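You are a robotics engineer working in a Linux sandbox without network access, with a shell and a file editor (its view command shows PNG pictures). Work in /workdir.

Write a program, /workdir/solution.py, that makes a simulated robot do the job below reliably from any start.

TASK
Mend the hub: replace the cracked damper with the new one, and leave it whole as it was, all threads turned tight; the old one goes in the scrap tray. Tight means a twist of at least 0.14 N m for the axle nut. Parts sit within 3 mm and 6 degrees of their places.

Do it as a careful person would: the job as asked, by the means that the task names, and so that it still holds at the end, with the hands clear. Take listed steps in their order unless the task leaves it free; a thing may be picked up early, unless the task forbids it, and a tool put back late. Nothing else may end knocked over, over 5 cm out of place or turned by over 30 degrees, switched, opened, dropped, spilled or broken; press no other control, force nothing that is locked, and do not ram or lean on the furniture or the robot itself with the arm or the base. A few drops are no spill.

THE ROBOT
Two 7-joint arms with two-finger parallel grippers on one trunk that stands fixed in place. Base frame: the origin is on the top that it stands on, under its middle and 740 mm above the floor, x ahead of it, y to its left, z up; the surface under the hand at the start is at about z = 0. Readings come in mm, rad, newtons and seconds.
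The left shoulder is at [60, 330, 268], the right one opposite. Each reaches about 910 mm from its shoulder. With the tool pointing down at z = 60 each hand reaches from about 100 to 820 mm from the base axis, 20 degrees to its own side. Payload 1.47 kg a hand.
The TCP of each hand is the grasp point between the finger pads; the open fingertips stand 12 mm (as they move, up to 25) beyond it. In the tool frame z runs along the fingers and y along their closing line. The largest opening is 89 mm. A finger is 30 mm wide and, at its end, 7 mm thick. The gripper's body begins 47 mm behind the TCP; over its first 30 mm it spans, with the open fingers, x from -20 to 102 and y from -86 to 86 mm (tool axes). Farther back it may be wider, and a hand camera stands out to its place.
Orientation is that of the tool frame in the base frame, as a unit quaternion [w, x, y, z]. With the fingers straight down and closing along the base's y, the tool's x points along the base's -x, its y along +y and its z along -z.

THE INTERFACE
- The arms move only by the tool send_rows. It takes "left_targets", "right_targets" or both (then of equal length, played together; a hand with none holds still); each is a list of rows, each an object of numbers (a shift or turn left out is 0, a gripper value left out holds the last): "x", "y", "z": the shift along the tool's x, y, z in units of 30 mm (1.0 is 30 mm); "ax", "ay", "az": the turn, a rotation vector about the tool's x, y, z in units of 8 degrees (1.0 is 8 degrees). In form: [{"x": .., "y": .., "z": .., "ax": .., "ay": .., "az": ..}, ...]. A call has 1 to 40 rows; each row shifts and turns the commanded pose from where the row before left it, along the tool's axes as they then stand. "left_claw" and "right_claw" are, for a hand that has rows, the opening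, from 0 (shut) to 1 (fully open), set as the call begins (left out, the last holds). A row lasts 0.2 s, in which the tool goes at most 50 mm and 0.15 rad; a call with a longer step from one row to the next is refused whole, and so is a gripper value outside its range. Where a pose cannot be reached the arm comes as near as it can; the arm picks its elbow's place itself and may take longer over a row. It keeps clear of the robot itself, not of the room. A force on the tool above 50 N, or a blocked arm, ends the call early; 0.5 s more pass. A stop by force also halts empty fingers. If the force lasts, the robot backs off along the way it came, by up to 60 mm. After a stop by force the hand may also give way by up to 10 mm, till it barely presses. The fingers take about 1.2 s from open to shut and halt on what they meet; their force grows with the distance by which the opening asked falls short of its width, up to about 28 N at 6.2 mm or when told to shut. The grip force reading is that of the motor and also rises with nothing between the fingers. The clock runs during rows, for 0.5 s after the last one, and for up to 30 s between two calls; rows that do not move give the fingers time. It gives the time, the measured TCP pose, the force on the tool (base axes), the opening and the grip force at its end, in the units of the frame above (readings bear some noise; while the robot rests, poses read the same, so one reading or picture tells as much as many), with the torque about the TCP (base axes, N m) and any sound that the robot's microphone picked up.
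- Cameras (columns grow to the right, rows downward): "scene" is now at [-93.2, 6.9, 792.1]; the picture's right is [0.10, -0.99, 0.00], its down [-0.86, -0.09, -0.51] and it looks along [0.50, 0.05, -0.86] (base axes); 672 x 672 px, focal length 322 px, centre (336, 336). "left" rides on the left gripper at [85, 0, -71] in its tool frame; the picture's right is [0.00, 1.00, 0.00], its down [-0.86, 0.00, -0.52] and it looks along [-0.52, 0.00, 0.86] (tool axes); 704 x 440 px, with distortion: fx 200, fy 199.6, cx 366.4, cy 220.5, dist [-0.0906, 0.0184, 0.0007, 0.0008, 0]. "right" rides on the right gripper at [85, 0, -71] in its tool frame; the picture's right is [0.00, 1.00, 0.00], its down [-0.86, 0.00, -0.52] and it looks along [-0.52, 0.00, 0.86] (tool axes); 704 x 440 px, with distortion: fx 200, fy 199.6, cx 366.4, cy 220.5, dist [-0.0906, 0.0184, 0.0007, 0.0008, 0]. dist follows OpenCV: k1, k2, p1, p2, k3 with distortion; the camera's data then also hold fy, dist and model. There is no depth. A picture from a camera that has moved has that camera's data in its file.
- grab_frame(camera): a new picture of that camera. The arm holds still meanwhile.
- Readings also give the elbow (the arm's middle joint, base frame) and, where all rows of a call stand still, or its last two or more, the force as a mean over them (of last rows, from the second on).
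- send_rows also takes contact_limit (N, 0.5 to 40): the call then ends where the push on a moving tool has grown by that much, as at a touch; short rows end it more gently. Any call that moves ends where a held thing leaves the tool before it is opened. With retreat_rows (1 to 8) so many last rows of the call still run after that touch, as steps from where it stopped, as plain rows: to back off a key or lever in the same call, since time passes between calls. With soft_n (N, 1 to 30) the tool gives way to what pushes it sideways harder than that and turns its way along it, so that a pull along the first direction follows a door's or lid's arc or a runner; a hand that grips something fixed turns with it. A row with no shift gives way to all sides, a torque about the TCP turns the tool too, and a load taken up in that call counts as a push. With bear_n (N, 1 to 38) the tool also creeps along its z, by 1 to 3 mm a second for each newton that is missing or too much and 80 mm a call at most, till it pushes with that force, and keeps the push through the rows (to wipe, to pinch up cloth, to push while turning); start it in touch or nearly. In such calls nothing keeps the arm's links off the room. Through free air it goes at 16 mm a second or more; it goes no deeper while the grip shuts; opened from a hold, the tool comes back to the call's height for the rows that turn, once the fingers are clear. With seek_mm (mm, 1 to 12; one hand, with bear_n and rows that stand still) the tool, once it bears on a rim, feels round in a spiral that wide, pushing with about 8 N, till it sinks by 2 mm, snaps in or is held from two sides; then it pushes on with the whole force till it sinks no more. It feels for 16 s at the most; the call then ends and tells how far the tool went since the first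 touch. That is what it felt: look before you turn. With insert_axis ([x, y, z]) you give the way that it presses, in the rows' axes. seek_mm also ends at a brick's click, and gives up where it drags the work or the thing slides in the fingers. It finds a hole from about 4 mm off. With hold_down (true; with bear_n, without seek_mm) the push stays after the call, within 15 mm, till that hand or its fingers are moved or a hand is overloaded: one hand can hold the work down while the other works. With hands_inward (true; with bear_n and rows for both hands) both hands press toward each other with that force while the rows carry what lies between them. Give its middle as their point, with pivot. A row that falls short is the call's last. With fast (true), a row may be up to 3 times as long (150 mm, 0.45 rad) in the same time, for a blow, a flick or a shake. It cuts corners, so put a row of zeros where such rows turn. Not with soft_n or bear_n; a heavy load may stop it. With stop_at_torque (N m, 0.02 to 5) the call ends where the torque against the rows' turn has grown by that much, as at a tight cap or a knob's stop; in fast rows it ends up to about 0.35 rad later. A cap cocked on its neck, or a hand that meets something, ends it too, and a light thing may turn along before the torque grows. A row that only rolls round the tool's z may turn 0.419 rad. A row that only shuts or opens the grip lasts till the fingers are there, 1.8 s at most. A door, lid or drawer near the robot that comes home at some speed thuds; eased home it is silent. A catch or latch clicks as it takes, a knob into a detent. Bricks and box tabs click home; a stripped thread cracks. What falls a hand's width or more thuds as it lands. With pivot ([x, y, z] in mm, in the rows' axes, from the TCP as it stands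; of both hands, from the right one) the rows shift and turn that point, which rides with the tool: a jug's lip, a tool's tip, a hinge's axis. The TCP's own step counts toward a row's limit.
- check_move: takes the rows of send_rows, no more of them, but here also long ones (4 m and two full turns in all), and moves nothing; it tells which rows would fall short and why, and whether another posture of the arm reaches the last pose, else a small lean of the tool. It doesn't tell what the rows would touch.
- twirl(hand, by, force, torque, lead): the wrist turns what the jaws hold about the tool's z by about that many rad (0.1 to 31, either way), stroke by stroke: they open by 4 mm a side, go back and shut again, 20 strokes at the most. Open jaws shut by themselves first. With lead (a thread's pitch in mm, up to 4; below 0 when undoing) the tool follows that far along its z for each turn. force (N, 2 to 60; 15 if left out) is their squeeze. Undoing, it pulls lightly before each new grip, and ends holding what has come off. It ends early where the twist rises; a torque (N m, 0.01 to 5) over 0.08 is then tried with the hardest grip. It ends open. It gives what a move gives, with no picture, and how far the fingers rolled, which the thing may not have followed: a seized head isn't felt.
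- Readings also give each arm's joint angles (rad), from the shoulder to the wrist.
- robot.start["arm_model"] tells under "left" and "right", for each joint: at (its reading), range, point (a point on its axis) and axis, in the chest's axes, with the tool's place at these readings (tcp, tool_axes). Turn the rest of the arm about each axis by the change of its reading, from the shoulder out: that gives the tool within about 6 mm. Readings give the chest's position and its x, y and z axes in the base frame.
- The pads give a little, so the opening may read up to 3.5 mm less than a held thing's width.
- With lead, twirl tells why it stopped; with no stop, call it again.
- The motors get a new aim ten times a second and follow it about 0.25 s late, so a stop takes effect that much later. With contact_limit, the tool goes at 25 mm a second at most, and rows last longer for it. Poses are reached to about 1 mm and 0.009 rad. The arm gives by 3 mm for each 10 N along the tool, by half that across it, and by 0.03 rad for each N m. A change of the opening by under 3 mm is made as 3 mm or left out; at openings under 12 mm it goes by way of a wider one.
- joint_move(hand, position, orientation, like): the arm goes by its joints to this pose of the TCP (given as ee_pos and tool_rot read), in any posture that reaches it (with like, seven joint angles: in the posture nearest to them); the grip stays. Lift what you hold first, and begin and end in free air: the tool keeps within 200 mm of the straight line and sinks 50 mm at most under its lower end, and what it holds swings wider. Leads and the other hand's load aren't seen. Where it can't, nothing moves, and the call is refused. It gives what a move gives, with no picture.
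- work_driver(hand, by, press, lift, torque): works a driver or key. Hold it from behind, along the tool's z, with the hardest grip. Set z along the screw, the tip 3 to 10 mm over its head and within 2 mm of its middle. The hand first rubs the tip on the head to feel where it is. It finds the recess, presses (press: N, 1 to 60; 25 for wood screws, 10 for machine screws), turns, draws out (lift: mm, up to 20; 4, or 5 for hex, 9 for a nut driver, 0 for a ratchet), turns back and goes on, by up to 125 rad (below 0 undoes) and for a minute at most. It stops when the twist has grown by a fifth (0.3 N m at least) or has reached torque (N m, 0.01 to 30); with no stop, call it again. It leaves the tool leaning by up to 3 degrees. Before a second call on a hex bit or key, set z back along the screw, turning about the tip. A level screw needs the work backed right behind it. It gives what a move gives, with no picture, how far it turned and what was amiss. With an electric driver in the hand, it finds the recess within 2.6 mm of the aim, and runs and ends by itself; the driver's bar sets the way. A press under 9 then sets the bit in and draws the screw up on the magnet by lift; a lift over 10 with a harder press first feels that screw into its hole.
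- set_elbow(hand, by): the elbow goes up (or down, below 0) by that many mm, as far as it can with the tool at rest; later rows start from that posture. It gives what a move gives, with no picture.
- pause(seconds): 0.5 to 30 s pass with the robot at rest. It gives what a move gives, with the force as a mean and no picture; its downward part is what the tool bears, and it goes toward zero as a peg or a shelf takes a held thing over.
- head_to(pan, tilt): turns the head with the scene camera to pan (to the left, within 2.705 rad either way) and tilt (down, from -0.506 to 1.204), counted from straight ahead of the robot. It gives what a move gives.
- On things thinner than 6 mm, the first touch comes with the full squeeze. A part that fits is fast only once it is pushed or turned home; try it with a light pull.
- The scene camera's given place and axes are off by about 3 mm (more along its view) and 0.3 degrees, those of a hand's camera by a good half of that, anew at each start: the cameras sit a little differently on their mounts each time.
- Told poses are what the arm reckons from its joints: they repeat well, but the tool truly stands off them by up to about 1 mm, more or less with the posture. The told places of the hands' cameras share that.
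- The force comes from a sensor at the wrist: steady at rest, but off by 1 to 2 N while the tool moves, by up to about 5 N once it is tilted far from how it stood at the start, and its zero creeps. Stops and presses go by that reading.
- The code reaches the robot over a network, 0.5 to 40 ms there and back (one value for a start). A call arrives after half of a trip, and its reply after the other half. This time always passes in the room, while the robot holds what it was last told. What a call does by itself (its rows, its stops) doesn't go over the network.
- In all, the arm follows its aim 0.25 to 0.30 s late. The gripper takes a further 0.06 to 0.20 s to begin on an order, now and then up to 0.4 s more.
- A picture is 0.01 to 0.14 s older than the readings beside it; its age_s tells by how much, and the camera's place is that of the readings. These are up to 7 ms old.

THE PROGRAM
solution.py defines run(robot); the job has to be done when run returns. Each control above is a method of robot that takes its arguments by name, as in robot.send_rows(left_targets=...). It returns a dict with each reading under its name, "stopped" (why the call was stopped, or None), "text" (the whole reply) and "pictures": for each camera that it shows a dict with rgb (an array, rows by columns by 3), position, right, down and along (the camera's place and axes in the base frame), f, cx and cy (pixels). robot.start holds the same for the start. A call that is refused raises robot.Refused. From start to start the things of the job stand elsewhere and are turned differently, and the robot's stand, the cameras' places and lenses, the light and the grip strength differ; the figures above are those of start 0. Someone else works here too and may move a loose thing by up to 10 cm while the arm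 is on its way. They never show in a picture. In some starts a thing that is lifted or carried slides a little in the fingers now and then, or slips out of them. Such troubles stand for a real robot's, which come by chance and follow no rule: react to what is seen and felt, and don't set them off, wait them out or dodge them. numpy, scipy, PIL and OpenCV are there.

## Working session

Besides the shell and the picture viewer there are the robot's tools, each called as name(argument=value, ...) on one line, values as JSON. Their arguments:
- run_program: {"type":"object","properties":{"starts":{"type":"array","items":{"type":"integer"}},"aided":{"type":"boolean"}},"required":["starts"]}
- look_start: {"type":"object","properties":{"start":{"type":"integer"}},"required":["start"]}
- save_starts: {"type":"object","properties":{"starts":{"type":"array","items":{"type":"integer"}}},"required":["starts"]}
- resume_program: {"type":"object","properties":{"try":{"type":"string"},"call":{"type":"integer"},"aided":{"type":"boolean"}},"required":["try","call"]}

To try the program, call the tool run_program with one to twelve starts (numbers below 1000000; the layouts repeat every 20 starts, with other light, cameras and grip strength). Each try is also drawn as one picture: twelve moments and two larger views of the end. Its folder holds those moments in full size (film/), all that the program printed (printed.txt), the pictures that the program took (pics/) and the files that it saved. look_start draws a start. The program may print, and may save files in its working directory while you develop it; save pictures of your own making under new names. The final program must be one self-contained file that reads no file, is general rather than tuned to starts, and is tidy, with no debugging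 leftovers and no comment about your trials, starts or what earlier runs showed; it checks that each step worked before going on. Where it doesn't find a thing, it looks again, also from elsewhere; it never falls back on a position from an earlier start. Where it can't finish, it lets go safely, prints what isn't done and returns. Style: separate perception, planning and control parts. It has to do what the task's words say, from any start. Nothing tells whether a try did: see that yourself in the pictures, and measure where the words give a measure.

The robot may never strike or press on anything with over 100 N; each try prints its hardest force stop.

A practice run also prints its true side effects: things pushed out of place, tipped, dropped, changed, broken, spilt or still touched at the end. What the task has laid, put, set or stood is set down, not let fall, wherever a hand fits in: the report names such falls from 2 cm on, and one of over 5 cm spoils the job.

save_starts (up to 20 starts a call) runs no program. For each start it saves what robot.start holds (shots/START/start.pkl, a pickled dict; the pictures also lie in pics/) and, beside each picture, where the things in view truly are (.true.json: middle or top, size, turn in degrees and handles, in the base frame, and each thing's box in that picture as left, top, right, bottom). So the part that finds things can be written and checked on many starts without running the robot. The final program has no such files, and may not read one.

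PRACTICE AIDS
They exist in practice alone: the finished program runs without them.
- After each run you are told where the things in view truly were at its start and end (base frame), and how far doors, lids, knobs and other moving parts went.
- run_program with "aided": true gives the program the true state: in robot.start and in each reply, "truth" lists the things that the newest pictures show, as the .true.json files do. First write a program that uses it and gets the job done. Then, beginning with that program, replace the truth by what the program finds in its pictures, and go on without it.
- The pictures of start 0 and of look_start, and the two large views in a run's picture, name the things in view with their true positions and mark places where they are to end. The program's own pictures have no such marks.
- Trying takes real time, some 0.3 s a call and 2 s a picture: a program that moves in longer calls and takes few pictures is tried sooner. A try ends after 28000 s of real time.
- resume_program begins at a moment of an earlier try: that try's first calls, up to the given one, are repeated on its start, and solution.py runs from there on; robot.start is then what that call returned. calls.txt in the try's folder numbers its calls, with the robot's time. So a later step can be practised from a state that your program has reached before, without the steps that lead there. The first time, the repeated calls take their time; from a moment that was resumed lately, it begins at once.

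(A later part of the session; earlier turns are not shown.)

```bash
cd /workdir && cat src/60_job.py; cat dev/debug.py dev/debug_rec.py dev/pv.py
```

```text
HOVER = 45.0
TIGHT_TORQUE = 0.25


class Job:
    """The steps of the repair. Each one checks its result and tries again where it can."""

    def __init__(self, robot):
        link = Link(robot)
        self.hands = [Hand(link, side) for side in ("right", "left")]
        self.bench = None
        self.pocket = None

    def steps(self):
        return [("find the hub", self.survey),
                ("take off the nut", lambda: self.park(NUT)),
                ("take off the washer", lambda: self.park(WASHER)),
                ("take off the collar", lambda: self.park(COLLAR)),
                ("take off the sprocket carrier", lambda: self.park(CARRIER)),
                ("put the cracked damper in the tray", self.scrap),
                ("fit the new damper", lambda: self.bring(NEW_DAMPER, lambda: [self.pocket])),
                ("refit the sprocket carrier", lambda: self.bring(CARRIER, lambda: [self.bench.seat(CARRIER)])),
                ("refit the collar", lambda: self.bring(COLLAR, lambda: all_round(self.bench.seat(COLLAR)))),
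                ("refit the washer", lambda: self.bring(WASHER, lambda: all_round(self.bench.seat(WASHER)))),
                ("refit the nut", lambda: self.bring(NUT, lambda: all_round(raised(self.bench.seat(NUT), 7.5)))),
                ("tighten the nut", self.tighten)]

    # ---- moving about

    def travel(self, hand, goal, opening=None, without=()):
        """Takes a hand to a pose over all that is in the way, after the other hand has made room."""
        for other in self.hands:
            if other is not hand and apart(other.pose, other.rest_pose) > 30 and apart(goal, hand.rest_pose) > 30:
                self.travel(other, other.rest_pose)
        points = np.vstack([hand_points(width) for width in (hand.width, opening or hand.width)])
        if hand.load:
            points = np.vstack([points, apply(hand.load.pose, hand.load.part.shape.corners[::3])])
        obstacles = self.bench.obstacles(without) if self.bench else []
        hand.move(*route(hand, goal, points, obstacles), pace=32.0 if hand.load else 45.0, opening=opening)

    def withdraw(self):
        for hand in self.hands:
            self.travel(hand, hand.rest_pose)

    # ---- looking

    def survey(self):
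        carrier = self.find_sprocket()
        self.bench = Bench(raised(carrier, -carrier[2, 3]), [hand.shoulder for hand in self.hands])
        for hand in reversed(self.hands):
            views, facing = [], bearing(hand.shoulder, carrier)
            for turned, back, height in ((0, 0, 300), (110, 0, 215), (0, 85, 215), (-110, 0, 215), (0, 0, 215)):
                self.travel(hand, hand_down(*carrier[:2, 3], height, facing + turned) @ shift(-back), hand.FULL_OPENING)
                views.append(hand.look())
            screens = self.bench.things([CARRIER])
            mount, seen = calibrate(views, carrier, screens)
            if min(match(view, CARRIER.shape, seen, screens) for view in views) < FAIR_MATCH:
                raise Stuck(f"the {hand.side} camera does not show the sprocket clearly")
            if hand is self.hands[-1]:
                carrier = upright(*seen[:2, 3], CARRIER.seat, heading(seen))
                self.bench = Bench(raised(carrier, -CARRIER.seat), [hand.shoulder for hand in self.hands])
            hand.correct(shift(*(carrier - seen)[:3, 3]), mount)

    def find_sprocket(self):
        right, left = self.hands
        for hand, y in ((right, None), (left, None), (right, -130), (right, -330), (left, 100), (left, 300)):
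            if y is not None:
                self.travel(hand, hand_down(300, y, 340, bearing(hand.shoulder, shift(300, y))))
            pose = find(hand.look(), CARRIER, shift(330, hand.pose[1, 3] / 2, CARRIER.seat), 330)
            if pose is not None:
                return upright(*pose[:3, 3], wrap(heading(pose), 90))
        raise Stuck("the hub is not to be seen")

    def search(self, part, near):
        """Looks for a part from above, first round near and then over all the board."""
        spots = [self.bench.hub @ shift(x, y) for x in (-20, 160) for y in (-300, -120, 120, 300)]
        for spot in [near, *sorted(spots, key=lambda spot: apart(spot, near))]:
            hand = self.hands[0] if (inverse(self.bench.hub) @ spot)[1, 3] < 0 else self.hands[1]
            poses = [hand_down(*spot[:2, 3], 225, direction) @ shift(-40) for direction in range(0, 360, 30)]
            obstacles = self.bench.obstacles()
            self.travel(hand, min(poses, key=lambda pose: awkwardness(hand.shoulder, pose, [89], obstacles)), 89)
            pose = find(hand.look(), part, upright(*spot[:2, 3], BOARD_TOP), 220, self.bench.things([part]), count=10)
            if pose is not None:
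                self.bench.places[part] = pose
                return
        raise Stuck(f"the {part.name} is not to be seen")

    def see_again(self, hand, part, reach=14.0):
        """Looks whether a part is about where it was, and notes where. Returns how far it was off, or None."""
        expected = self.bench.places[part]
        pose = find(hand.look(), part, expected, reach, self.bench.things([part]), count=3)
        if pose is None:
            return None
        if not part.period:
            pose = upright(*pose[:3, 3], heading(expected))
        self.bench.places[part] = pose
        return max(apart(pose, expected), abs(wrap(heading(pose) - heading(expected))) / 2)

    # ---- taking and putting

    def bring(self, part, goals):
        """Takes a part from wherever it is to one of the poses that goals() lists."""
        for _ in range(6):
            try:
                plan = self.take(part, goals)
                self.put(plan.hand, plan.goal)
                return
            except Mishap as mishap:
                print(f"Trying again: {mishap}.")
                self.recover(part)
        raise Stuck(f"the {part.name} could not be put in its place")

    def recover(self, part):
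        raise Stuck("no recovery")

    def approach(self, part, goals):
        """Brings a hand over a part, ready to take it. Returns the plan."""
        for _ in range(5):
            start = self.bench.places[part]
            plan = plan_carry(self.hands, part.grips, start, goals(), self.bench.obstacles([part]))
            if plan is None:
                raise Stuck(f"there is no room to take the {part.name}")
            self.travel(plan.hand, raised(start @ plan.grip.tool, HOVER), plan.grip.opening)
            off = self.see_again(plan.hand, part)
            if off is None:
                self.search(part, self.bench.places.pop(part))
            elif off < 8:
                return plan
        raise Mishap(f"the {part.name} does not stay in its place")

    def reach_down(self, hand, part, grip):
        pose = self.bench.places[part]
        if self.bench.on_axle(pose):
            pose = self.bench.places[part] = upright(*self.bench.hub[:2, 3], pose[2, 3], heading(pose))
        tool = pose @ grip.tool
        hand.move(raised(tool, HOVER - 8))
        hand.move(tool, pace=5, contact_limit=6)
        if hand.pose[2, 3] > tool[2, 3] + 2.5:
            hand.move(raised(tool, HOVER))
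            raise Mishap(f"the fingers met something on the way down to the {part.name}")

    def take(self, part, goals):
        plan = self.approach(part, goals)
        hand, grip = plan.hand, plan.grip
        self.reach_down(hand, part, grip)
        start = self.bench.places[part]
        if part is NUT and self.bench.on_axle(start):
            self.unscrew(hand)
            held = inverse(grip.tool)
        else:
            hand.set_opening(0)
            held = inverse(hand.pose) @ start
            held[1, 3] = 0.0
        if abs(hand.width - grip.width) > 3.5:
            hand.set_opening(grip.opening)
            hand.move(raised(hand.aim, HOVER))
            raise Mishap(f"the fingers did not close well on the {part.name}")
        hand.load = Load(part, grip, held)
        self.bench.places.pop(part)
        hand.move(raised(hand.aim, self.entry(start) + 12), pace=8)
        return plan

    def entry(self, pose):
        """How far above a place a part is still caught in it."""
        return AXLE_TOP - pose[2, 3] if self.bench.on_axle(pose) else 25.0 if pose[2, 3] > BOARD_TOP + 1 else 5.0

    def put(self, hand, goal):
        load = hand.load
        part, above = load.part, self.entry(goal) + 16
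        self.travel(hand, raised(goal, above) @ inverse(load.pose))
        view = hand.look()
        pose = held_pose(view, part, hand.pose @ load.pose, self.bench.things())
        if pose is not None:
            load.pose = inverse(hand.pose) @ pose
        if part is WASHER and not self.bench.on_axle(goal):
            rest = find(view, REST, self.bench.places[REST], 10, [(part.shape, hand.pose @ load.pose)], count=3)
            if rest is not None:
                goal = shift(*(rest - self.bench.places[REST])[:2, 3]) @ goal
                self.bench.places[REST] = rest
        if self.entry(goal) > 5 and goal[2, 3] > BLOCK_TOP:
            self.feel_in(hand, goal, above - 10)
        else:
            tool = goal @ inverse(load.pose)
            hand.move(raised(tool, above - 10))
            hand.move(raised(tool, -5), pace=3, contact_limit=part.weight + 4)
        hand.load = None
        hand.set_opening(load.grip.opening)
        self.bench.places[part] = goal
        hand.move(raised(hand.aim, HOVER), pace=15)
        self.see_again(hand, part)

    def feel_in(self, hand, goal, clear):
        """Lowers the held part into a close fit from clear above it, giving way to where the fit pushes it."""
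        load = hand.load
        for x, y, angle in ((0, 0, 0), (0, 1, 0), (0, -1, 0), (1.5, 0, 0), (-1.5, 0, 0), (0, 0, 2), (0, 0, -2)):
            tool = goal @ upright(x, y, 0, angle) @ inverse(load.pose)
            hand.move(raised(tool, clear))
            free = hand.reading("contact_force")
            for _ in range(5):
                hand.move(raised(tool, -6), pace=3, contact_limit=load.part.weight + 9)
                left = hand.pose[2, 3] - tool[2, 3]
                if left < 4:
                    return
                hand.move(raised(tool, left - 2.5))
                push = (hand.reading("contact_force") - free)[:2]
                if np.linalg.norm(push) < 1.5:
                    break
                tool = shift(*(0.8 * push / np.linalg.norm(push))) @ tool
                hand.move(raised(tool, left + 2))
            hand.move(raised(tool, clear), pace=8)
        raise Mishap(f"the {load.part.name} does not go into its place")

    def park(self, part):
        if part is WASHER:
            self.bring(part, lambda: all_round(raised(self.bench.places[REST], REST.height)))
        else:
            self.bring(part, lambda: all_round(self.bench.free_spot(part, PARKING[part]), 30 if part is not CARRIER else 360))

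    def scrap(self):
        hand, hub = self.hands[1], self.bench.hub
        self.search(TRAY, hub @ shift(70, 280))
        self.search(NEW_DAMPER, hub @ shift(20, 170))
        for back in (85, 40):
            self.travel(hand, hand_down(*hub[:2, 3], 225, bearing(hand.shoulder, hub)) @ shift(-back), 89)
            self.pocket = cracked_pocket(hand.look(), hub)
            if self.pocket is not None:
                break
        else:
            raise Stuck("no damper looks cracked")
        self.bench.dampers = [pose for pose in self.bench.dampers if apart(pose, self.pocket) > 1]
        self.bench.places[OLD_DAMPER] = self.pocket
        self.bring(OLD_DAMPER, lambda: [self.bench.places[TRAY] @ upright(0, 0, TRAY_FLOOR, angle) @ shift(-4)
                                        for angle in (90, 270)])

    # ---- the nut

    def square_up(self, hand):
        """With open fingers: back onto the axle's line, and round by whole flats to give the wrist room."""
        hand.set_opening(NUT.grips[0].opening)
        hand.move([hand_down(*self.bench.hub[:2, 3], hand.pose[2, 3], heading(hand.pose) - share * 60 * round(hand.twist / 60))
                   for share in (0.5, 1.0)])

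    def unscrew(self, hand):
        for _ in range(8):
            if "come off" in hand.twirl(-12.0, 1.0):
                return
            self.square_up(hand)
        raise Stuck("the nut does not come off")

    def tighten(self):
        plan = self.approach(NUT, lambda: [self.bench.places[NUT]])
        hand = plan.hand
        self.reach_down(hand, NUT, plan.grip)
        for _ in range(8):
            if "torque asked" in hand.twirl(14.0, TIGHT_TORQUE):
                break
            self.square_up(hand)
        hand.set_opening(plan.grip.opening)
        hand.move(raised(hand.aim, HOVER), pace=15)
        self.bench.places[NUT] = self.bench.seat(NUT)
        self.see_again(hand, NUT)


def run(robot):
    job = Job(robot)
    steps = job.steps()
    try:
        while steps:
            steps[0][1]()
            steps.pop(0)
    except (Mishap, Stuck) as trouble:
        print(f"Stopped: {trouble}. Not done: {'; '.join(name for name, _ in steps)}.")
    job.withdraw()


# ---------------- development logging (not part of the final file)
import pickle as _pickle, builtins as _b, time as _time, traceback as _tb
_LOG = open('log.txt', 'w'); _S = {'n': 0, 'link': None, 'truth': []}
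_TN = {'axle nut': 'axle nut', 'washer': 'axle washer', 'collar': 'axle collar', 'sprocket carrier': 'sprocket carrier',
       'new damper': 'damper', 'cracked damper': 'cracked damper', 'scrap tray': 'scrap tray'}
def _log(*a):
    c = _S['link'].readings['clock'] if _S['link'] else 0
    _b.print(f'[{c:.0f}]', *a, file=_LOG); _LOG.flush()
def print(*a):
    _b.print(*a); _log('PRINT', *a)
def _ps(p): return 'None' if p is None else f'({p[0,3]:.1f},{p[1,3]:.1f},{p[2,3]:.1f} h{heading(p):.1f} t{min(tilt(p),180-tilt(p)):.1f})'
def _truth(part, near):
    ts = [t for t in _S['truth'] if t['name'] == _TN.get(part.name) and 'centre' in t]
    if not ts: return ''
    t = min(ts, key=lambda t: np.linalg.norm(np.array(t['centre']) - near[:3, 3]))
    return f"TRUE {t['centre'][0]:.0f},{t['centre'][1]:.0f},{t['foot_top_z'][0]:.0f} h{t['yaw']:.0f} t{t['tilt']}"
_call0 = Link.call
def _call(self, control, **a):
    _S['link'] = self; r = _call0(self, control, **a); R = self.readings
    side = a.get('hand') or ('left' if 'left_targets' in a else 'right')
    extra = [l for l in R['text'].split('\n') if not l.startswith(('left_', 'right_', 'chest', 'head', 'clock', 'stopped in row', 'stops so far', 'left joints', 'right joints', 'truth'))]
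    q = Rotation.from_quat(np.roll(R[side + '_tool_rot'], -1)).as_matrix(); p = shift(*R[side + '_ee_pos']); p[:3, :3] = q
    _log('   .', control[:5], side[0], len(a.get(side + '_targets', [])), {k: v for k, v in a.items() if 'targets' not in k and k != 'hand'} or '', _ps(p), 'F', R[side + '_contact_force'], 'Tz', R[side + '_torque'][2],
         'w', R[side + '_gripper_width'], 'j7', round(R[side + '_joint angles'][6], 1), 'elb', [round(v) for v in R[side + '_elbow']], ('STOP ' + r[:90]) if r else '', [e[:100] for e in extra] or '')
    return r
Link.call = _call
def _look(self):
    r = self.link.robot.grab_frame(camera=self.side); pic = r['pictures'][self.side]; _S['n'] += 1; _S['truth'] = r.get('truth', [])
    _pickle.dump(dict(picture=pic, bias=self.bias, mount=self.mount, width=self.width, tool=self.pose, truth=_S['truth'], side=self.side,
                      load=self.load and (self.load.part.name, self.load.pose)), open(f"v{_S['n']:03d}.pkl", 'wb'))
    _log('look', _S['n'], self.side, _ps(self.pose))
    return View(pic, self.bias, self.mount, [(hand_shape(self.width), self.pose)])
Hand.look = _look
_find0 = find
def find(view, part, centre, half, screens=(), **k):
    p = _find0(view, part, centre, half, screens, **k)
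    _log('find', part.name, 'near', _ps(centre), half, '->', _ps(p), '' if p is None else f'm {match(view, part.shape, p, screens):.2f} tint {tint(view, part.shape, p, screens).round(2)}', _truth(part, centre if p is None else p))
    return p
_held0 = held_pose
def held_pose(view, part, expected, screens):
    p = _held0(view, part, expected, screens)
    _log('held', part.name, 'exp', _ps(expected), '->', _ps(p), '' if p is None else f'm {match(view, part.shape, p, screens):.2f}', _truth(part, expected))
    return p
_cal0 = calibrate
def calibrate(views, carrier, screens):
    m, p = _cal0(views, carrier, screens)
    _log('calib', m[:3, 3].round(2), np.degrees(cv2.Rodrigues(m[:3, :3])[0].ravel()).round(2), _ps(p), [round(match(v, CARRIER.shape, p, screens), 2) for v in views], _truth(CARRIER, p))
    return m, p
_plan0 = plan_carry
def plan_carry(hands, grips, start, goals, obstacles):
    p = _plan0(hands, grips, start, goals, obstacles)
    _log('plan', _ps(start), None if p is None else (p.hand.side, _ps(start @ p.grip.tool), _ps(p.goal @ p.grip.tool), round(p.cost, 2)))
    return p
_steps0 = Job.steps
def _steps(self):
    return [(n, (lambda n=n, f=f: (_log('=====', n), f()))) for n, f in _steps0(self)]
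Job.steps = _steps
_run0 = run
def run(robot):
    t = _time.time()
    try: _run0(robot)
    except BaseException:
        _log(_tb.format_exc()); raise
    finally: _log('real seconds', round(_time.time() - t))
def _recover(self, part):
    for hand in self.hands:
        if apart(hand.pose, hand.rest_pose) > 30:
            hand.link.call('pause', seconds=2); hand.look(); _log('after mishap', _truth(part, hand.pose))
            hand.move(raised(hand.aim, max(0, 280 - hand.aim[2, 3]))); hand.look(); _log('after mishap', _truth(part, hand.pose))
    raise Stuck('no recovery')
Job.recover = _recover
import pickle, json, sys, glob, time
for f in sorted(glob.glob('/workdir/src/*.py')): exec(open(f).read())
np.set_printoptions(precision=2,suppress=True,linewidth=180)
def load(f):
    r=pickle.load(open('/workdir/runs/'+f+'.pkl','rb')); return View(list(r['pictures'].values())[0])
def draw(view,items,size=50,zoom=6,dots=True):
    c=view.project(apply(items[0][1],items[0][0].corners.mean(0))).round().astype(int)
    M=np.array([[zoom,0,(size-c[0])*zoom],[0,zoom,(size-c[1])*zoom]],float)
    im=cv2.warpAffine(view.rgb,M,(2*size*zoom,2*size*zoom),flags=cv2.INTER_CUBIC)
    im=(255*np.clip(im/ max(60,np.percentile(im,99)),0,1)**0.75).astype(np.uint8)
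    for it in items if dots else ():
        for p in view.outline(*it)[1]:
            cv2.circle(im,tuple(int(v) for v in np.round(M[:,:2]@p+M[:,2])),1,(255,0,255),-1)
    return im
def grid(ims,cols,out='/workdir/pics/m.png',size=None):
    size=size or ims[0].shape[0]
    ims=[cv2.resize(i,(size,size),interpolation=cv2.INTER_AREA) for i in ims]
    ims+= [np.zeros_like(ims[0])]*(-len(ims)%cols)
    cv2.imwrite(out,np.vstack([np.hstack(ims[i:i+cols]) for i in range(0,len(ims),cols)])[:,:,::-1])
def ps(p): return f'({p[0,3]:.1f},{p[1,3]:.1f},{p[2,3]:.1f} h{heading(p):.1f} t{tilt(p):.1f})'
def rv(run,n):
    d=pickle.load(open(glob.glob(f'/workdir/runs/{run}')[0]+f'/v{n:03d}.pkl','rb'))
    v=View(d['picture'],d['bias'],d['mount'],[(hand_shape(d['width']),d['tool'])]); v.d=d; v.tool=d['tool']
    v.truth=[t for t in d['truth'] if 'centre' in t]; return v
def T(v,name,near=None):
    ts=[t for t in v.truth if t['name']==name]
    if not ts: return None
    t=ts[0] if near is None else min(ts,key=lambda t:np.linalg.norm(np.array(t['centre'])-near[:3,3]))
    return upright(t['centre'][0],t['centre'][1],t['foot_top_z'][0],t['yaw'])
```

View /workdir/start0/pics/000_scene.png

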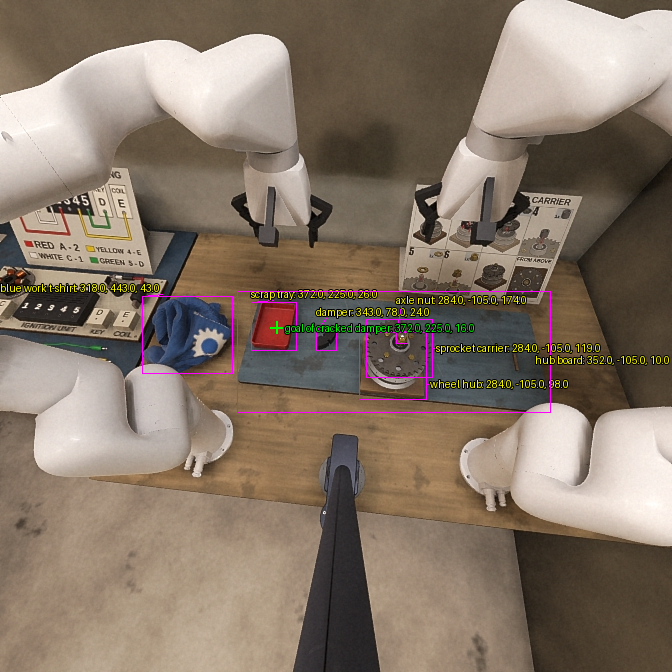

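```bash
cd /workdir && ls runs/011_start0 runs/012_start12 | head -120; cat dev/t10.py dev/t12.py dev/t8.py; grep -v '   \. ' runs/011_start0/log.txt | cut -c1-220
```

```text
runs/011_start0:
calls.txt
film
film.png
log.txt
pics
printed.txt
solution.py
v001.pkl
v002.pkl
v003.pkl
v004.pkl
v005.pkl
v006.pkl
v007.pkl
v008.pkl
v009.pkl
v010.pkl
v011.pkl
v012.pkl
v013.pkl
v014.pkl
v015.pkl
v016.pkl
v017.pkl
v018.pkl
v019.pkl
v020.pkl
v021.pkl
v022.pkl
v023.pkl
v024.pkl
v025.pkl
v026.pkl
v027.pkl
v028.pkl
v029.pkl
v030.pkl
v031.pkl
v032.pkl
v033.pkl
v034.pkl
v035.pkl
v036.pkl
v037.pkl
v038.pkl
v039.pkl
v040.pkl

runs/012_start12:
calls.txt
film
film.png
log.txt
pics
printed.txt
solution.py
v001.pkl
v002.pkl
v003.pkl
v004.pkl
v005.pkl
v006.pkl
v007.pkl
v008.pkl
v009.pkl
v010.pkl
v011.pkl
v012.pkl
v013.pkl
v014.pkl
v015.pkl
v016.pkl
v017.pkl
v018.pkl
v019.pkl
v020.pkl
v021.pkl
v022.pkl
v023.pkl
v024.pkl
v025.pkl
v026.pkl
v027.pkl
v028.pkl
v029.pkl
v030.pkl
exec(open('/workdir/dev/pv.py').read())
# implied height error of each part, from single views against the truth
names={'axle nut':NUT,'axle washer':WASHER,'axle collar':COLLAR,'sprocket carrier':CARRIER,'cracked damper':OLD_DAMPER,'damper':NEW_DAMPER}
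import re,collections
res=collections.defaultdict(list)
for run in sorted(glob.glob('/workdir/runs/01[12]_*')):
    r=run.split('/')[-1]; L=open(run+'/log.txt').read().split('\n')
    cal=[l for l in L if 'calib' in l][0]; hx,hy=map(float,re.search(r'\((-?[\d.]+),(-?[\d.]+)',cal).groups()); tx,ty=map(float,re.search(r'TRUE (-?\d+),(-?\d+)',cal).groups())
    off=shift(hx-tx,hy-ty); n=None
    for l in L:
        m=re.search(r'look (\d+)',l)
        if m: n=int(m.group(1))
        m=re.search(r'(find|held) (.*?) (near|exp) .* -> \((.*?),(.*?),(.*?) h(.*?) t.*TRUE (-?\d+),(-?\d+),(-?\d+)',l)
        if not m or n<12 or ' 220 ' in l: continue
        v=rv(r,n); e=np.array([float(m.group(i)) for i in (4,5,6)]); t=apply(off,[float(m.group(i)) for i in (8,9,10)])
        if m.group(2)=='axle nut' and t[2]==167: t[2]=167.5
        d=t-v.eye; u=d[:2]/np.linalg.norm(d[:2]); rad=(e-t)[:2]@u; tan=(e-t)[:2]@[-u[1],u[0]]
        k=(-d[2]-10)/np.linalg.norm(d[:2])
        res[m.group(1)+' '+m.group(2)+(' hub' if t[2]>80 else '')].append((rad*k+(e[2]-t[2]),tan,r[9:]+v.d['side'][0]))
for k,v in sorted(res.items()): print(f'{k:28s}',' '.join(f'{c}:{a:.1f}/{b:.1f}' for a,b,c in v))
exec(open('/workdir/dev/pv.py').read())
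top=40.0
teeth=[(*polar(r,10*t+a),top) for t in range(36) for a,r in ((-1.5,69.4),(1.5,69.4),(4.3,76.0),(5.7,76.0))]
body=[prism(23.85,top,55,count=32),prism(69.4,top-5,top)]
G={'teeth':Shape([],[(np.array(teeth),1)],body,2.5),
   'holes':Shape([],[(ring(6.5,top,12,polar(57.4,a)),1) for a in range(0,360,45)],body,2.5),
   'bolts':Shape([prism(6.2,top,top+4.7,count=6,centre=polar(40.7,a)) for a in range(45,360,90)],[],body,2.5),
   'bossTop':Shape([],[(ring(23.85,55,64),1)],body,2.),
   'bossLow':Shape([],[(ring(23.85,40,64),1)],body,2.),
   'ring':Shape([],[(ring(18.7,55,64),1)],body,2.)}
out=[]
for run in sorted(glob.glob('/workdir/runs/01[12]_*')):
    r=run.split('/')[-1]; L=open(run+'/log.txt').read().split('\n')
    import re
    idx=[i for i,l in enumerate(L) if 'calib' in l]
    for i in idx:
        ns=[int(re.search(r'look (\d+)',l).group(1)) for l in L[:i] if ' look ' in l][-5:]
        V=[rv(r,n) for n in ns]; hub=T(V[0],'sprocket carrier')@turn('z',90); hub[2,3]=92
        scr=[(p.shape,raised(hub,p.seat-92)) for p in (NUT,WASHER,COLLAR)]
        m,hub=calibrate(V,hub,scr); hub0=hub
        ex=[(NUT.shape,raised(hub,75.5)@turn('z',30),[(FIXTURE,raised(hub,-92))]),(WASHER.shape,raised(hub,73),scr[:1])]
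        def scene(x):
            s=[]; H=hub@upright(x[6],x[7],0,x[8])
            for v in V:
                cam=v.told@m@small_move(x[:6])
                for k,S in enumerate(G.values()):
                    dz=x[9+2*k] if k else 0; sc=1+x[10+2*k]/100
                    s.append((v,cam,S,H@shift(z=dz)@np.diag([sc,sc,1,1]),scr))
                for k,(S,p,sc) in enumerate(ex): s.append((v,cam,S,shift(x[6],x[7],x[21+k])@p,sc))
            return s
        x=refine(scene,[2,2,2,.2,.2,.2,1,1,1]+[2,2]*6+[2,2],(2,1.5,1.5))
        out.append(np.r_[(V[-1].told@m@small_move(x[:6]))[2,3]-(V[-1].told@m)[2,3],x[9:]]); print(r,out[-1],flush=True)
print('camdz',list(G),'nut washer'); print(np.mean(out,0)); print(np.std(out,0))
exec(open('/workdir/dev/pv.py').read())
for s in range(20):
    r=pickle.load(open(f'/workdir/shots/{s}/start.pkl','rb'))
    T={t['name']:t for t in json.load(open(f'/workdir/shots/{s}/pics/000_scene.true.json'))['things'] if 'centre' in t and not (t['name']=='damper' and t['centre'][2]>50)}
    hub=np.array(T['wheel hub']['centre'][:2])
    for side in('left','right'):
        v=View(r['pictures'][side]); t=time.time()
        C=sightings(v,BOSS,shift(300,-100,92),300,[0],6)
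        out=[]
        for c in C:
            c=fit([v],BOSS,c)
            a=max(np.arange(0,90,1.5),key=lambda a:match(v,CARRIER.shape,c@turn('z',a)))
            p=fit([v],CARRIER.shape,c@turn('z',a)); out.append((match(v,CARRIER.shape,p),p))
        k=np.argmax([o[0] for o in out]); m,p=out[k]
        print(s,side,k,round(m,2),sorted([round(o[0],2) for o in out])[-2:-1],p[:2,3]-hub,round(wrap(heading(p),90),1),round(time.time()-t,1),end=' | ')
        if side=='left':
          for P,n in ((NEW_DAMPER,'damper'),(TRAY,'scrap tray')):
            t=time.time(); C=sightings(v,P.shape,shift(300,100,12),300,np.arange(0,P.period,6),6)
            out=[(match(v,P.shape,p),p) for p in [fit([v],P.shape,c) for c in C]]
            k=np.argmax([o[0] for o in out]); m,p=out[k]
            print(n,k,round(m,2),sorted([round(o[0],2) for o in out])[-2:-1],p[:2,3]-T[n]['centre'][:2],round(wrap(heading(p)-T[n]['yaw'],P.period if n=='damper' else 90)),tint(v,P.shape,p),round(time.time()-t,1),end=' | ')
    print()
[0] ===== find the hub
[0] look 1 right (358.7,-157.0,406.3 h180.0 t0.0)
[0] find sprocket carrier near (330.0,-78.5,92.0 h0.0 t0.0) 330 -> (284.0,-107.6,91.9 h0.0 t0.0) m 0.70 tint [0.11 0.06] TRUE 284,-105,92 h-90 t0
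[9] look 2 left (283.5,-108.3,299.7 h-63.0 t0.1)
[12] look 3 left (283.7,-108.1,214.1 h47.1 t0.4)
[16] look 4 left (245.0,-32.2,214.8 h-62.9 t0.3)
[20] look 5 left (284.0,-107.7,214.7 h-173.1 t0.2)
[23] look 6 left (284.1,-107.6,214.4 h-62.7 t0.3)
[23] calib [ 1.94  0.04 -1.13] [ 0.   -0.05 -0.18] (284.3,-105.8,91.9 h-0.0 t0.0) [0.72, 0.66, 0.78, 0.68, 0.74] TRUE 284,-105,92 h-90 t0
[30] look 7 right (285.0,-106.0,301.2 h45.1 t0.1)
[34] look 8 right (284.8,-106.1,215.5 h154.6 t0.2)
[37] look 9 right (224.5,-166.2,214.8 h44.8 t0.3)
[41] look 10 right (284.3,-105.4,215.5 h-65.1 t0.2)
[44] look 11 right (284.2,-105.4,215.3 h45.1 t0.1)
[44] calib [1.04 0.14 0.42] [0.12 0.25 0.24] (283.7,-104.5,92.0 h0.0 t0.0) [0.66, 0.67, 0.69, 0.7, 0.66] TRUE 284,-105,92 h-90 t0
[44] ===== take off the nut
[44] plan (284.3,-105.8,167.5 h-0.0 t0.0) ('right', '(284.3,-105.8,195.1 h60.0 t0.0)', '(424.6,-208.6,39.6 h90.0 t0.0)', 0.92)
[46] look 12 right (284.0,-105.8,240.4 h59.8 t0.3)
[46] find axle nut near (284.3,-105.8,167.5 h-0.0 t0.0) 14.0 -> (284.0,-106.6,167.5 h-29.0 t0.0) m 0.50 tint [0.32 0.73] TRUE 284,-105,167 h-90 t0
[46] plan (284.0,-106.6,167.5 h-29.0 t0.0) ('right', '(284.0,-106.6,195.1 h91.0 t0.0)', '(424.6,-208.6,39.6 h90.0 t0.0)', 0.94)
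[48] look 13 right (284.1,-106.2,240.5 h91.3 t0.0)
[48] find axle nut near (284.0,-106.6,167.5 h-29.0 t0.0) 14.0 -> (284.3,-106.9,167.4 h-29.7 t0.0) m 0.48 tint [0.32 0.74] TRUE 284,-105,167 h-90 t0
[246] look 14 right (424.9,-209.2,60.0 h90.1 t0.2)
[246] held axle nut exp (424.9,-209.2,32.3 h-29.9 t0.2) -> (424.3,-211.5,32.0 h-29.9 t0.6) m 0.53 TRUE 424,-208,33 h-150 t0
[251] look 15 right (425.1,-205.6,84.7 h90.2 t0.7)
[251] find axle nut near (424.6,-208.6,12.0 h-30.0 t0.0) 14.0 -> (424.8,-207.3,12.0 h-30.1 t0.0) m 0.58 tint [0.3  0.71] TRUE 425,-205,12 h-150 t0
[251] ===== take off the washer
[251] plan (284.3,-105.8,165.0 h-0.0 t0.0) ('right', '(284.3,-105.8,185.8 h30.0 t0.0)', '(332.1,-437.9,39.8 h-0.0 t0.0)', 1.15)
[254] look 16 right (284.3,-106.5,230.3 h29.7 t0.3)
[254] find washer near (284.3,-105.8,165.0 h-0.0 t0.0) 14.0 -> (283.7,-106.4,165.0 h-0.2 t0.0) m 0.70 tint [0.26 0.64] TRUE 284,-105,165 h-90 t0
[264] look 17 right (331.7,-438.2,81.2 h-0.1 t0.2)
[264] held washer exp (331.9,-438.2,59.6 h-30.1 t0.2) -> (330.8,-437.7,60.2 h-30.1 t0.5) m 0.74 TRUE 331,-437,60 h-120 t0
[264] find washer rest near (332.1,-437.9,12.0 h-0.0 t0.0) 10 -> (331.8,-435.7,12.0 h-0.4 t0.0) m 0.73 tint [0.31 0.29] 
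[271] look 18 right (333.9,-435.8,85.7 h0.0 t0.8)
[271] find washer near (331.8,-435.7,19.0 h-30.0 t0.0) 14.0 -> (332.3,-435.6,19.0 h-30.1 t0.0) m 0.95 tint [0.2  0.61] TRUE 333,-435,19 h-120 t0
[271] ===== take off the collar
[271] plan (284.3,-105.8,147.0 h-0.0 t0.0) ('right', '(284.3,-105.8,176.1 h30.0 t0.0)', '(358.2,-254.9,41.1 h30.0 t0.0)', 0.61)
[275] look 19 right (283.3,-106.2,220.7 h30.0 t0.0)
[275] find collar near (284.3,-105.8,147.0 h-0.0 t0.0) 14.0 -> (284.3,-105.8,147.0 h0.3 t0.0) m 0.63 tint [0.15 0.14] TRUE 284,-105,147 h-90 t0
[285] look 20 right (358.6,-255.1,61.9 h30.0 t0.1)
[285] held collar exp (358.7,-255.1,32.8 h-0.0 t0.0) -> (357.1,-255.1,33.1 h-0.0 t0.3) m 0.62 TRUE 358,-253,33 h-89 t0
[290] look 21 right (359.9,-254.9,86.6 h30.0 t0.1)
[290] find collar near (358.2,-254.9,12.0 h-0.0 t0.0) 14.0 -> (359.3,-254.5,12.0 h-0.1 t0.0) m 0.54 tint [0.13 0.1 ] TRUE 360,-253,12 h-89 t0
[290] ===== take off the sprocket carrier
[290] plan (284.3,-105.8,92.0 h-0.0 t0.0) ('right', '(284.3,-105.8,156.8 h90.0 t0.0)', '(416.6,-341.5,76.8 h90.0 t0.0)', 0.26)
[294] look 22 right (284.1,-106.3,202.2 h89.8 t0.2)
[294] find sprocket carrier near (284.3,-105.8,92.0 h-0.0 t0.0) 14.0 -> (284.3,-106.0,92.1 h0.0 t0.0) m 0.65 tint [0.14 0.1 ] TRUE 284,-105,92 h-90 t0
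[307] look 23 right (416.9,-342.0,98.5 h90.0 t0.2)
[307] held sprocket carrier exp (416.7,-341.9,33.1 h-0.1 t0.0) -> (416.4,-341.0,33.8 h-0.1 t0.5) m 0.68 TRUE 416,-341,33 h-90 t0
[312] look 24 right (417.6,-341.3,122.6 h90.0 t0.5)
[312] find sprocket carrier near (416.6,-341.5,12.0 h-0.0 t0.0) 14.0 -> (417.3,-341.9,12.2 h-0.0 t0.0) m 0.68 tint [0.15 0.1 ] TRUE 417,-341,12 h-90 t0
[312] ===== put the cracked damper in the tray
[317] look 25 left (319.1,194.3,224.3 h-30.3 t0.1)
[317] find scrap tray near (354.5,174.1,12.0 h0.0 t0.0) 220 -> (374.4,225.4,11.8 h0.1 t0.0) m 0.78 tint [0.93 0.1 ] TRUE 372,225,12 h-90 t0
[319] look 26 left (284.2,98.9,224.5 h-60.1 t0.4)
[319] find new damper near (304.5,64.2,12.0 h0.0 t0.0) 220 -> (344.7,76.8,12.1 h-132.0 t0.0) m 0.76 tint [0.08 0.03] TRUE 343,78,12 h-132 t0
[322] look 27 left (244.9,-30.7,225.3 h-62.8 t0.1)
[322] plan (256.0,-134.1,88.0 h-135.0 t0.0) ('left', '(246.1,-144.0,122.3 h-135.0 t0.0)', '(374.4,215.4,50.0 h-89.9 t0.0)', 2.17)
[325] look 28 left (245.9,-144.0,167.9 h-135.1 t0.3)
[325] find cracked damper near (256.0,-134.1,88.0 h-135.0 t0.0) 14.0 -> (255.5,-133.3,88.1 h-134.7 t0.0) m 0.56 tint [0.28 0.32] TRUE 256,-133,88 h-135 t0
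[337] look 29 left (374.8,215.5,92.2 h-89.7 t0.2)
[337] held cracked damper exp (374.8,229.4,56.4 h-89.8 t0.2) -> (374.7,228.8,57.3 h-90.2 t1.7) m 0.75 TRUE 374,229,57 h-90 t0
[343] look 30 left (374.5,214.8,96.5 h-89.3 t1.5)
[343] find cracked damper near (374.4,229.4,15.8 h-89.9 t0.0) 14.0 -> (374.3,229.2,15.9 h-90.0 t0.0) m 0.68 tint [0.29 0.27] TRUE 374,229,16 h-90 t0
[343] ===== fit the new damper
[343] plan (344.7,76.8,12.1 h-132.0 t0.0) ('right', '(335.4,66.4,46.4 h48.0 t0.0)', '(246.1,-144.0,122.3 h45.0 t0.0)', 1.98)
[349] look 31 right (333.8,66.3,92.5 h48.3 t0.3)
[349] find new damper near (344.7,76.8,12.1 h-132.0 t0.0) 14.0 -> (343.5,76.2,12.4 h-132.0 t0.0) m 0.50 tint [0.11 0.08] TRUE 343,78,12 h-132 t0
[360] look 32 right (245.4,-145.1,164.7 h45.0 t0.2)
[360] held new damper exp (255.5,-134.9,128.5 h-134.9 t0.1) -> (255.1,-134.7,129.0 h-135.1 t2.9) m 0.56 TRUE 255,-133,128 h-135 t0
[366] look 33 right (243.8,-145.6,169.7 h45.0 t3.2)
[366] find new damper near (256.0,-134.1,88.0 h-135.0 t0.0) 14.0 -> (255.0,-134.7,88.0 h-135.2 t0.0) m 0.55 tint [0.15 0.08] TRUE 255,-133,88 h-135 t0
[366] ===== refit the sprocket carrier
[366] plan (417.3,-341.9,12.2 h-0.0 t0.0) ('right', '(417.3,-341.9,77.0 h90.0 t0.0)', '(284.3,-105.8,156.8 h90.0 t0.0)', 0.26)
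[370] look 34 right (416.7,-342.5,122.3 h90.1 t0.3)
[370] find sprocket carrier near (417.3,-341.9,12.2 h-0.0 t0.0) 14.0 -> (417.6,-341.9,12.1 h-0.1 t0.0) m 0.69 tint [0.15 0.09] TRUE 417,-341,12 h-90 t0
[381] look 35 right (284.5,-106.1,266.1 h90.1 t0.2)
[381] held sprocket carrier exp (284.5,-105.6,201.0 h-0.1 t0.0) -> (284.1,-105.4,201.5 h-0.0 t0.2) m 0.64 TRUE 284,-105,201 h-90 t0
[393] look 36 right (285.3,-106.5,202.5 h90.1 t0.2)
[393] find sprocket carrier near (284.3,-105.8,92.0 h-0.0 t0.0) 14.0 -> (284.7,-105.7,92.0 h-0.1 t0.0) m 0.64 tint [0.15 0.1 ] TRUE 285,-105,92 h-90 t0
[393] ===== refit the collar
[393] plan (359.3,-254.5,12.0 h-0.0 t0.0) ('right', '(359.3,-254.5,41.0 h30.0 t0.0)', '(284.3,-105.8,176.1 h30.0 t0.0)', 0.61)
[398] look 37 right (359.5,-254.7,86.6 h29.8 t0.3)
[398] find collar near (359.3,-254.5,12.0 h-0.0 t0.0) 14.0 -> (359.2,-254.4,12.0 h0.1 t0.0) m 0.45 tint [0.15 0.09] TRUE 360,-253,12 h-89 t0
[407] look 38 right (284.0,-105.1,229.2 h29.9 t0.2)
[407] held collar exp (283.9,-105.0,199.8 h-0.0 t0.0) -> (283.1,-105.4,199.5 h-0.0 t0.3) m 0.61 TRUE 284,-103,200 h-89 t0
[430] PRINT Trying again: the collar does not go into its place.
[432] look 39 right (285.0,-105.7,219.6 h28.1 t0.3)
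[432] after mishap TRUE 285,-104,190 h-84 t1
[433] look 40 right (284.9,-105.8,280.1 h28.1 t0.2)
[433] after mishap TRUE 285,-104,250 h-84 t1
[433] PRINT Stopped: no recovery. Not done: refit the collar; refit the washer; refit the nut; tighten the nut.
[437] real seconds 426
```

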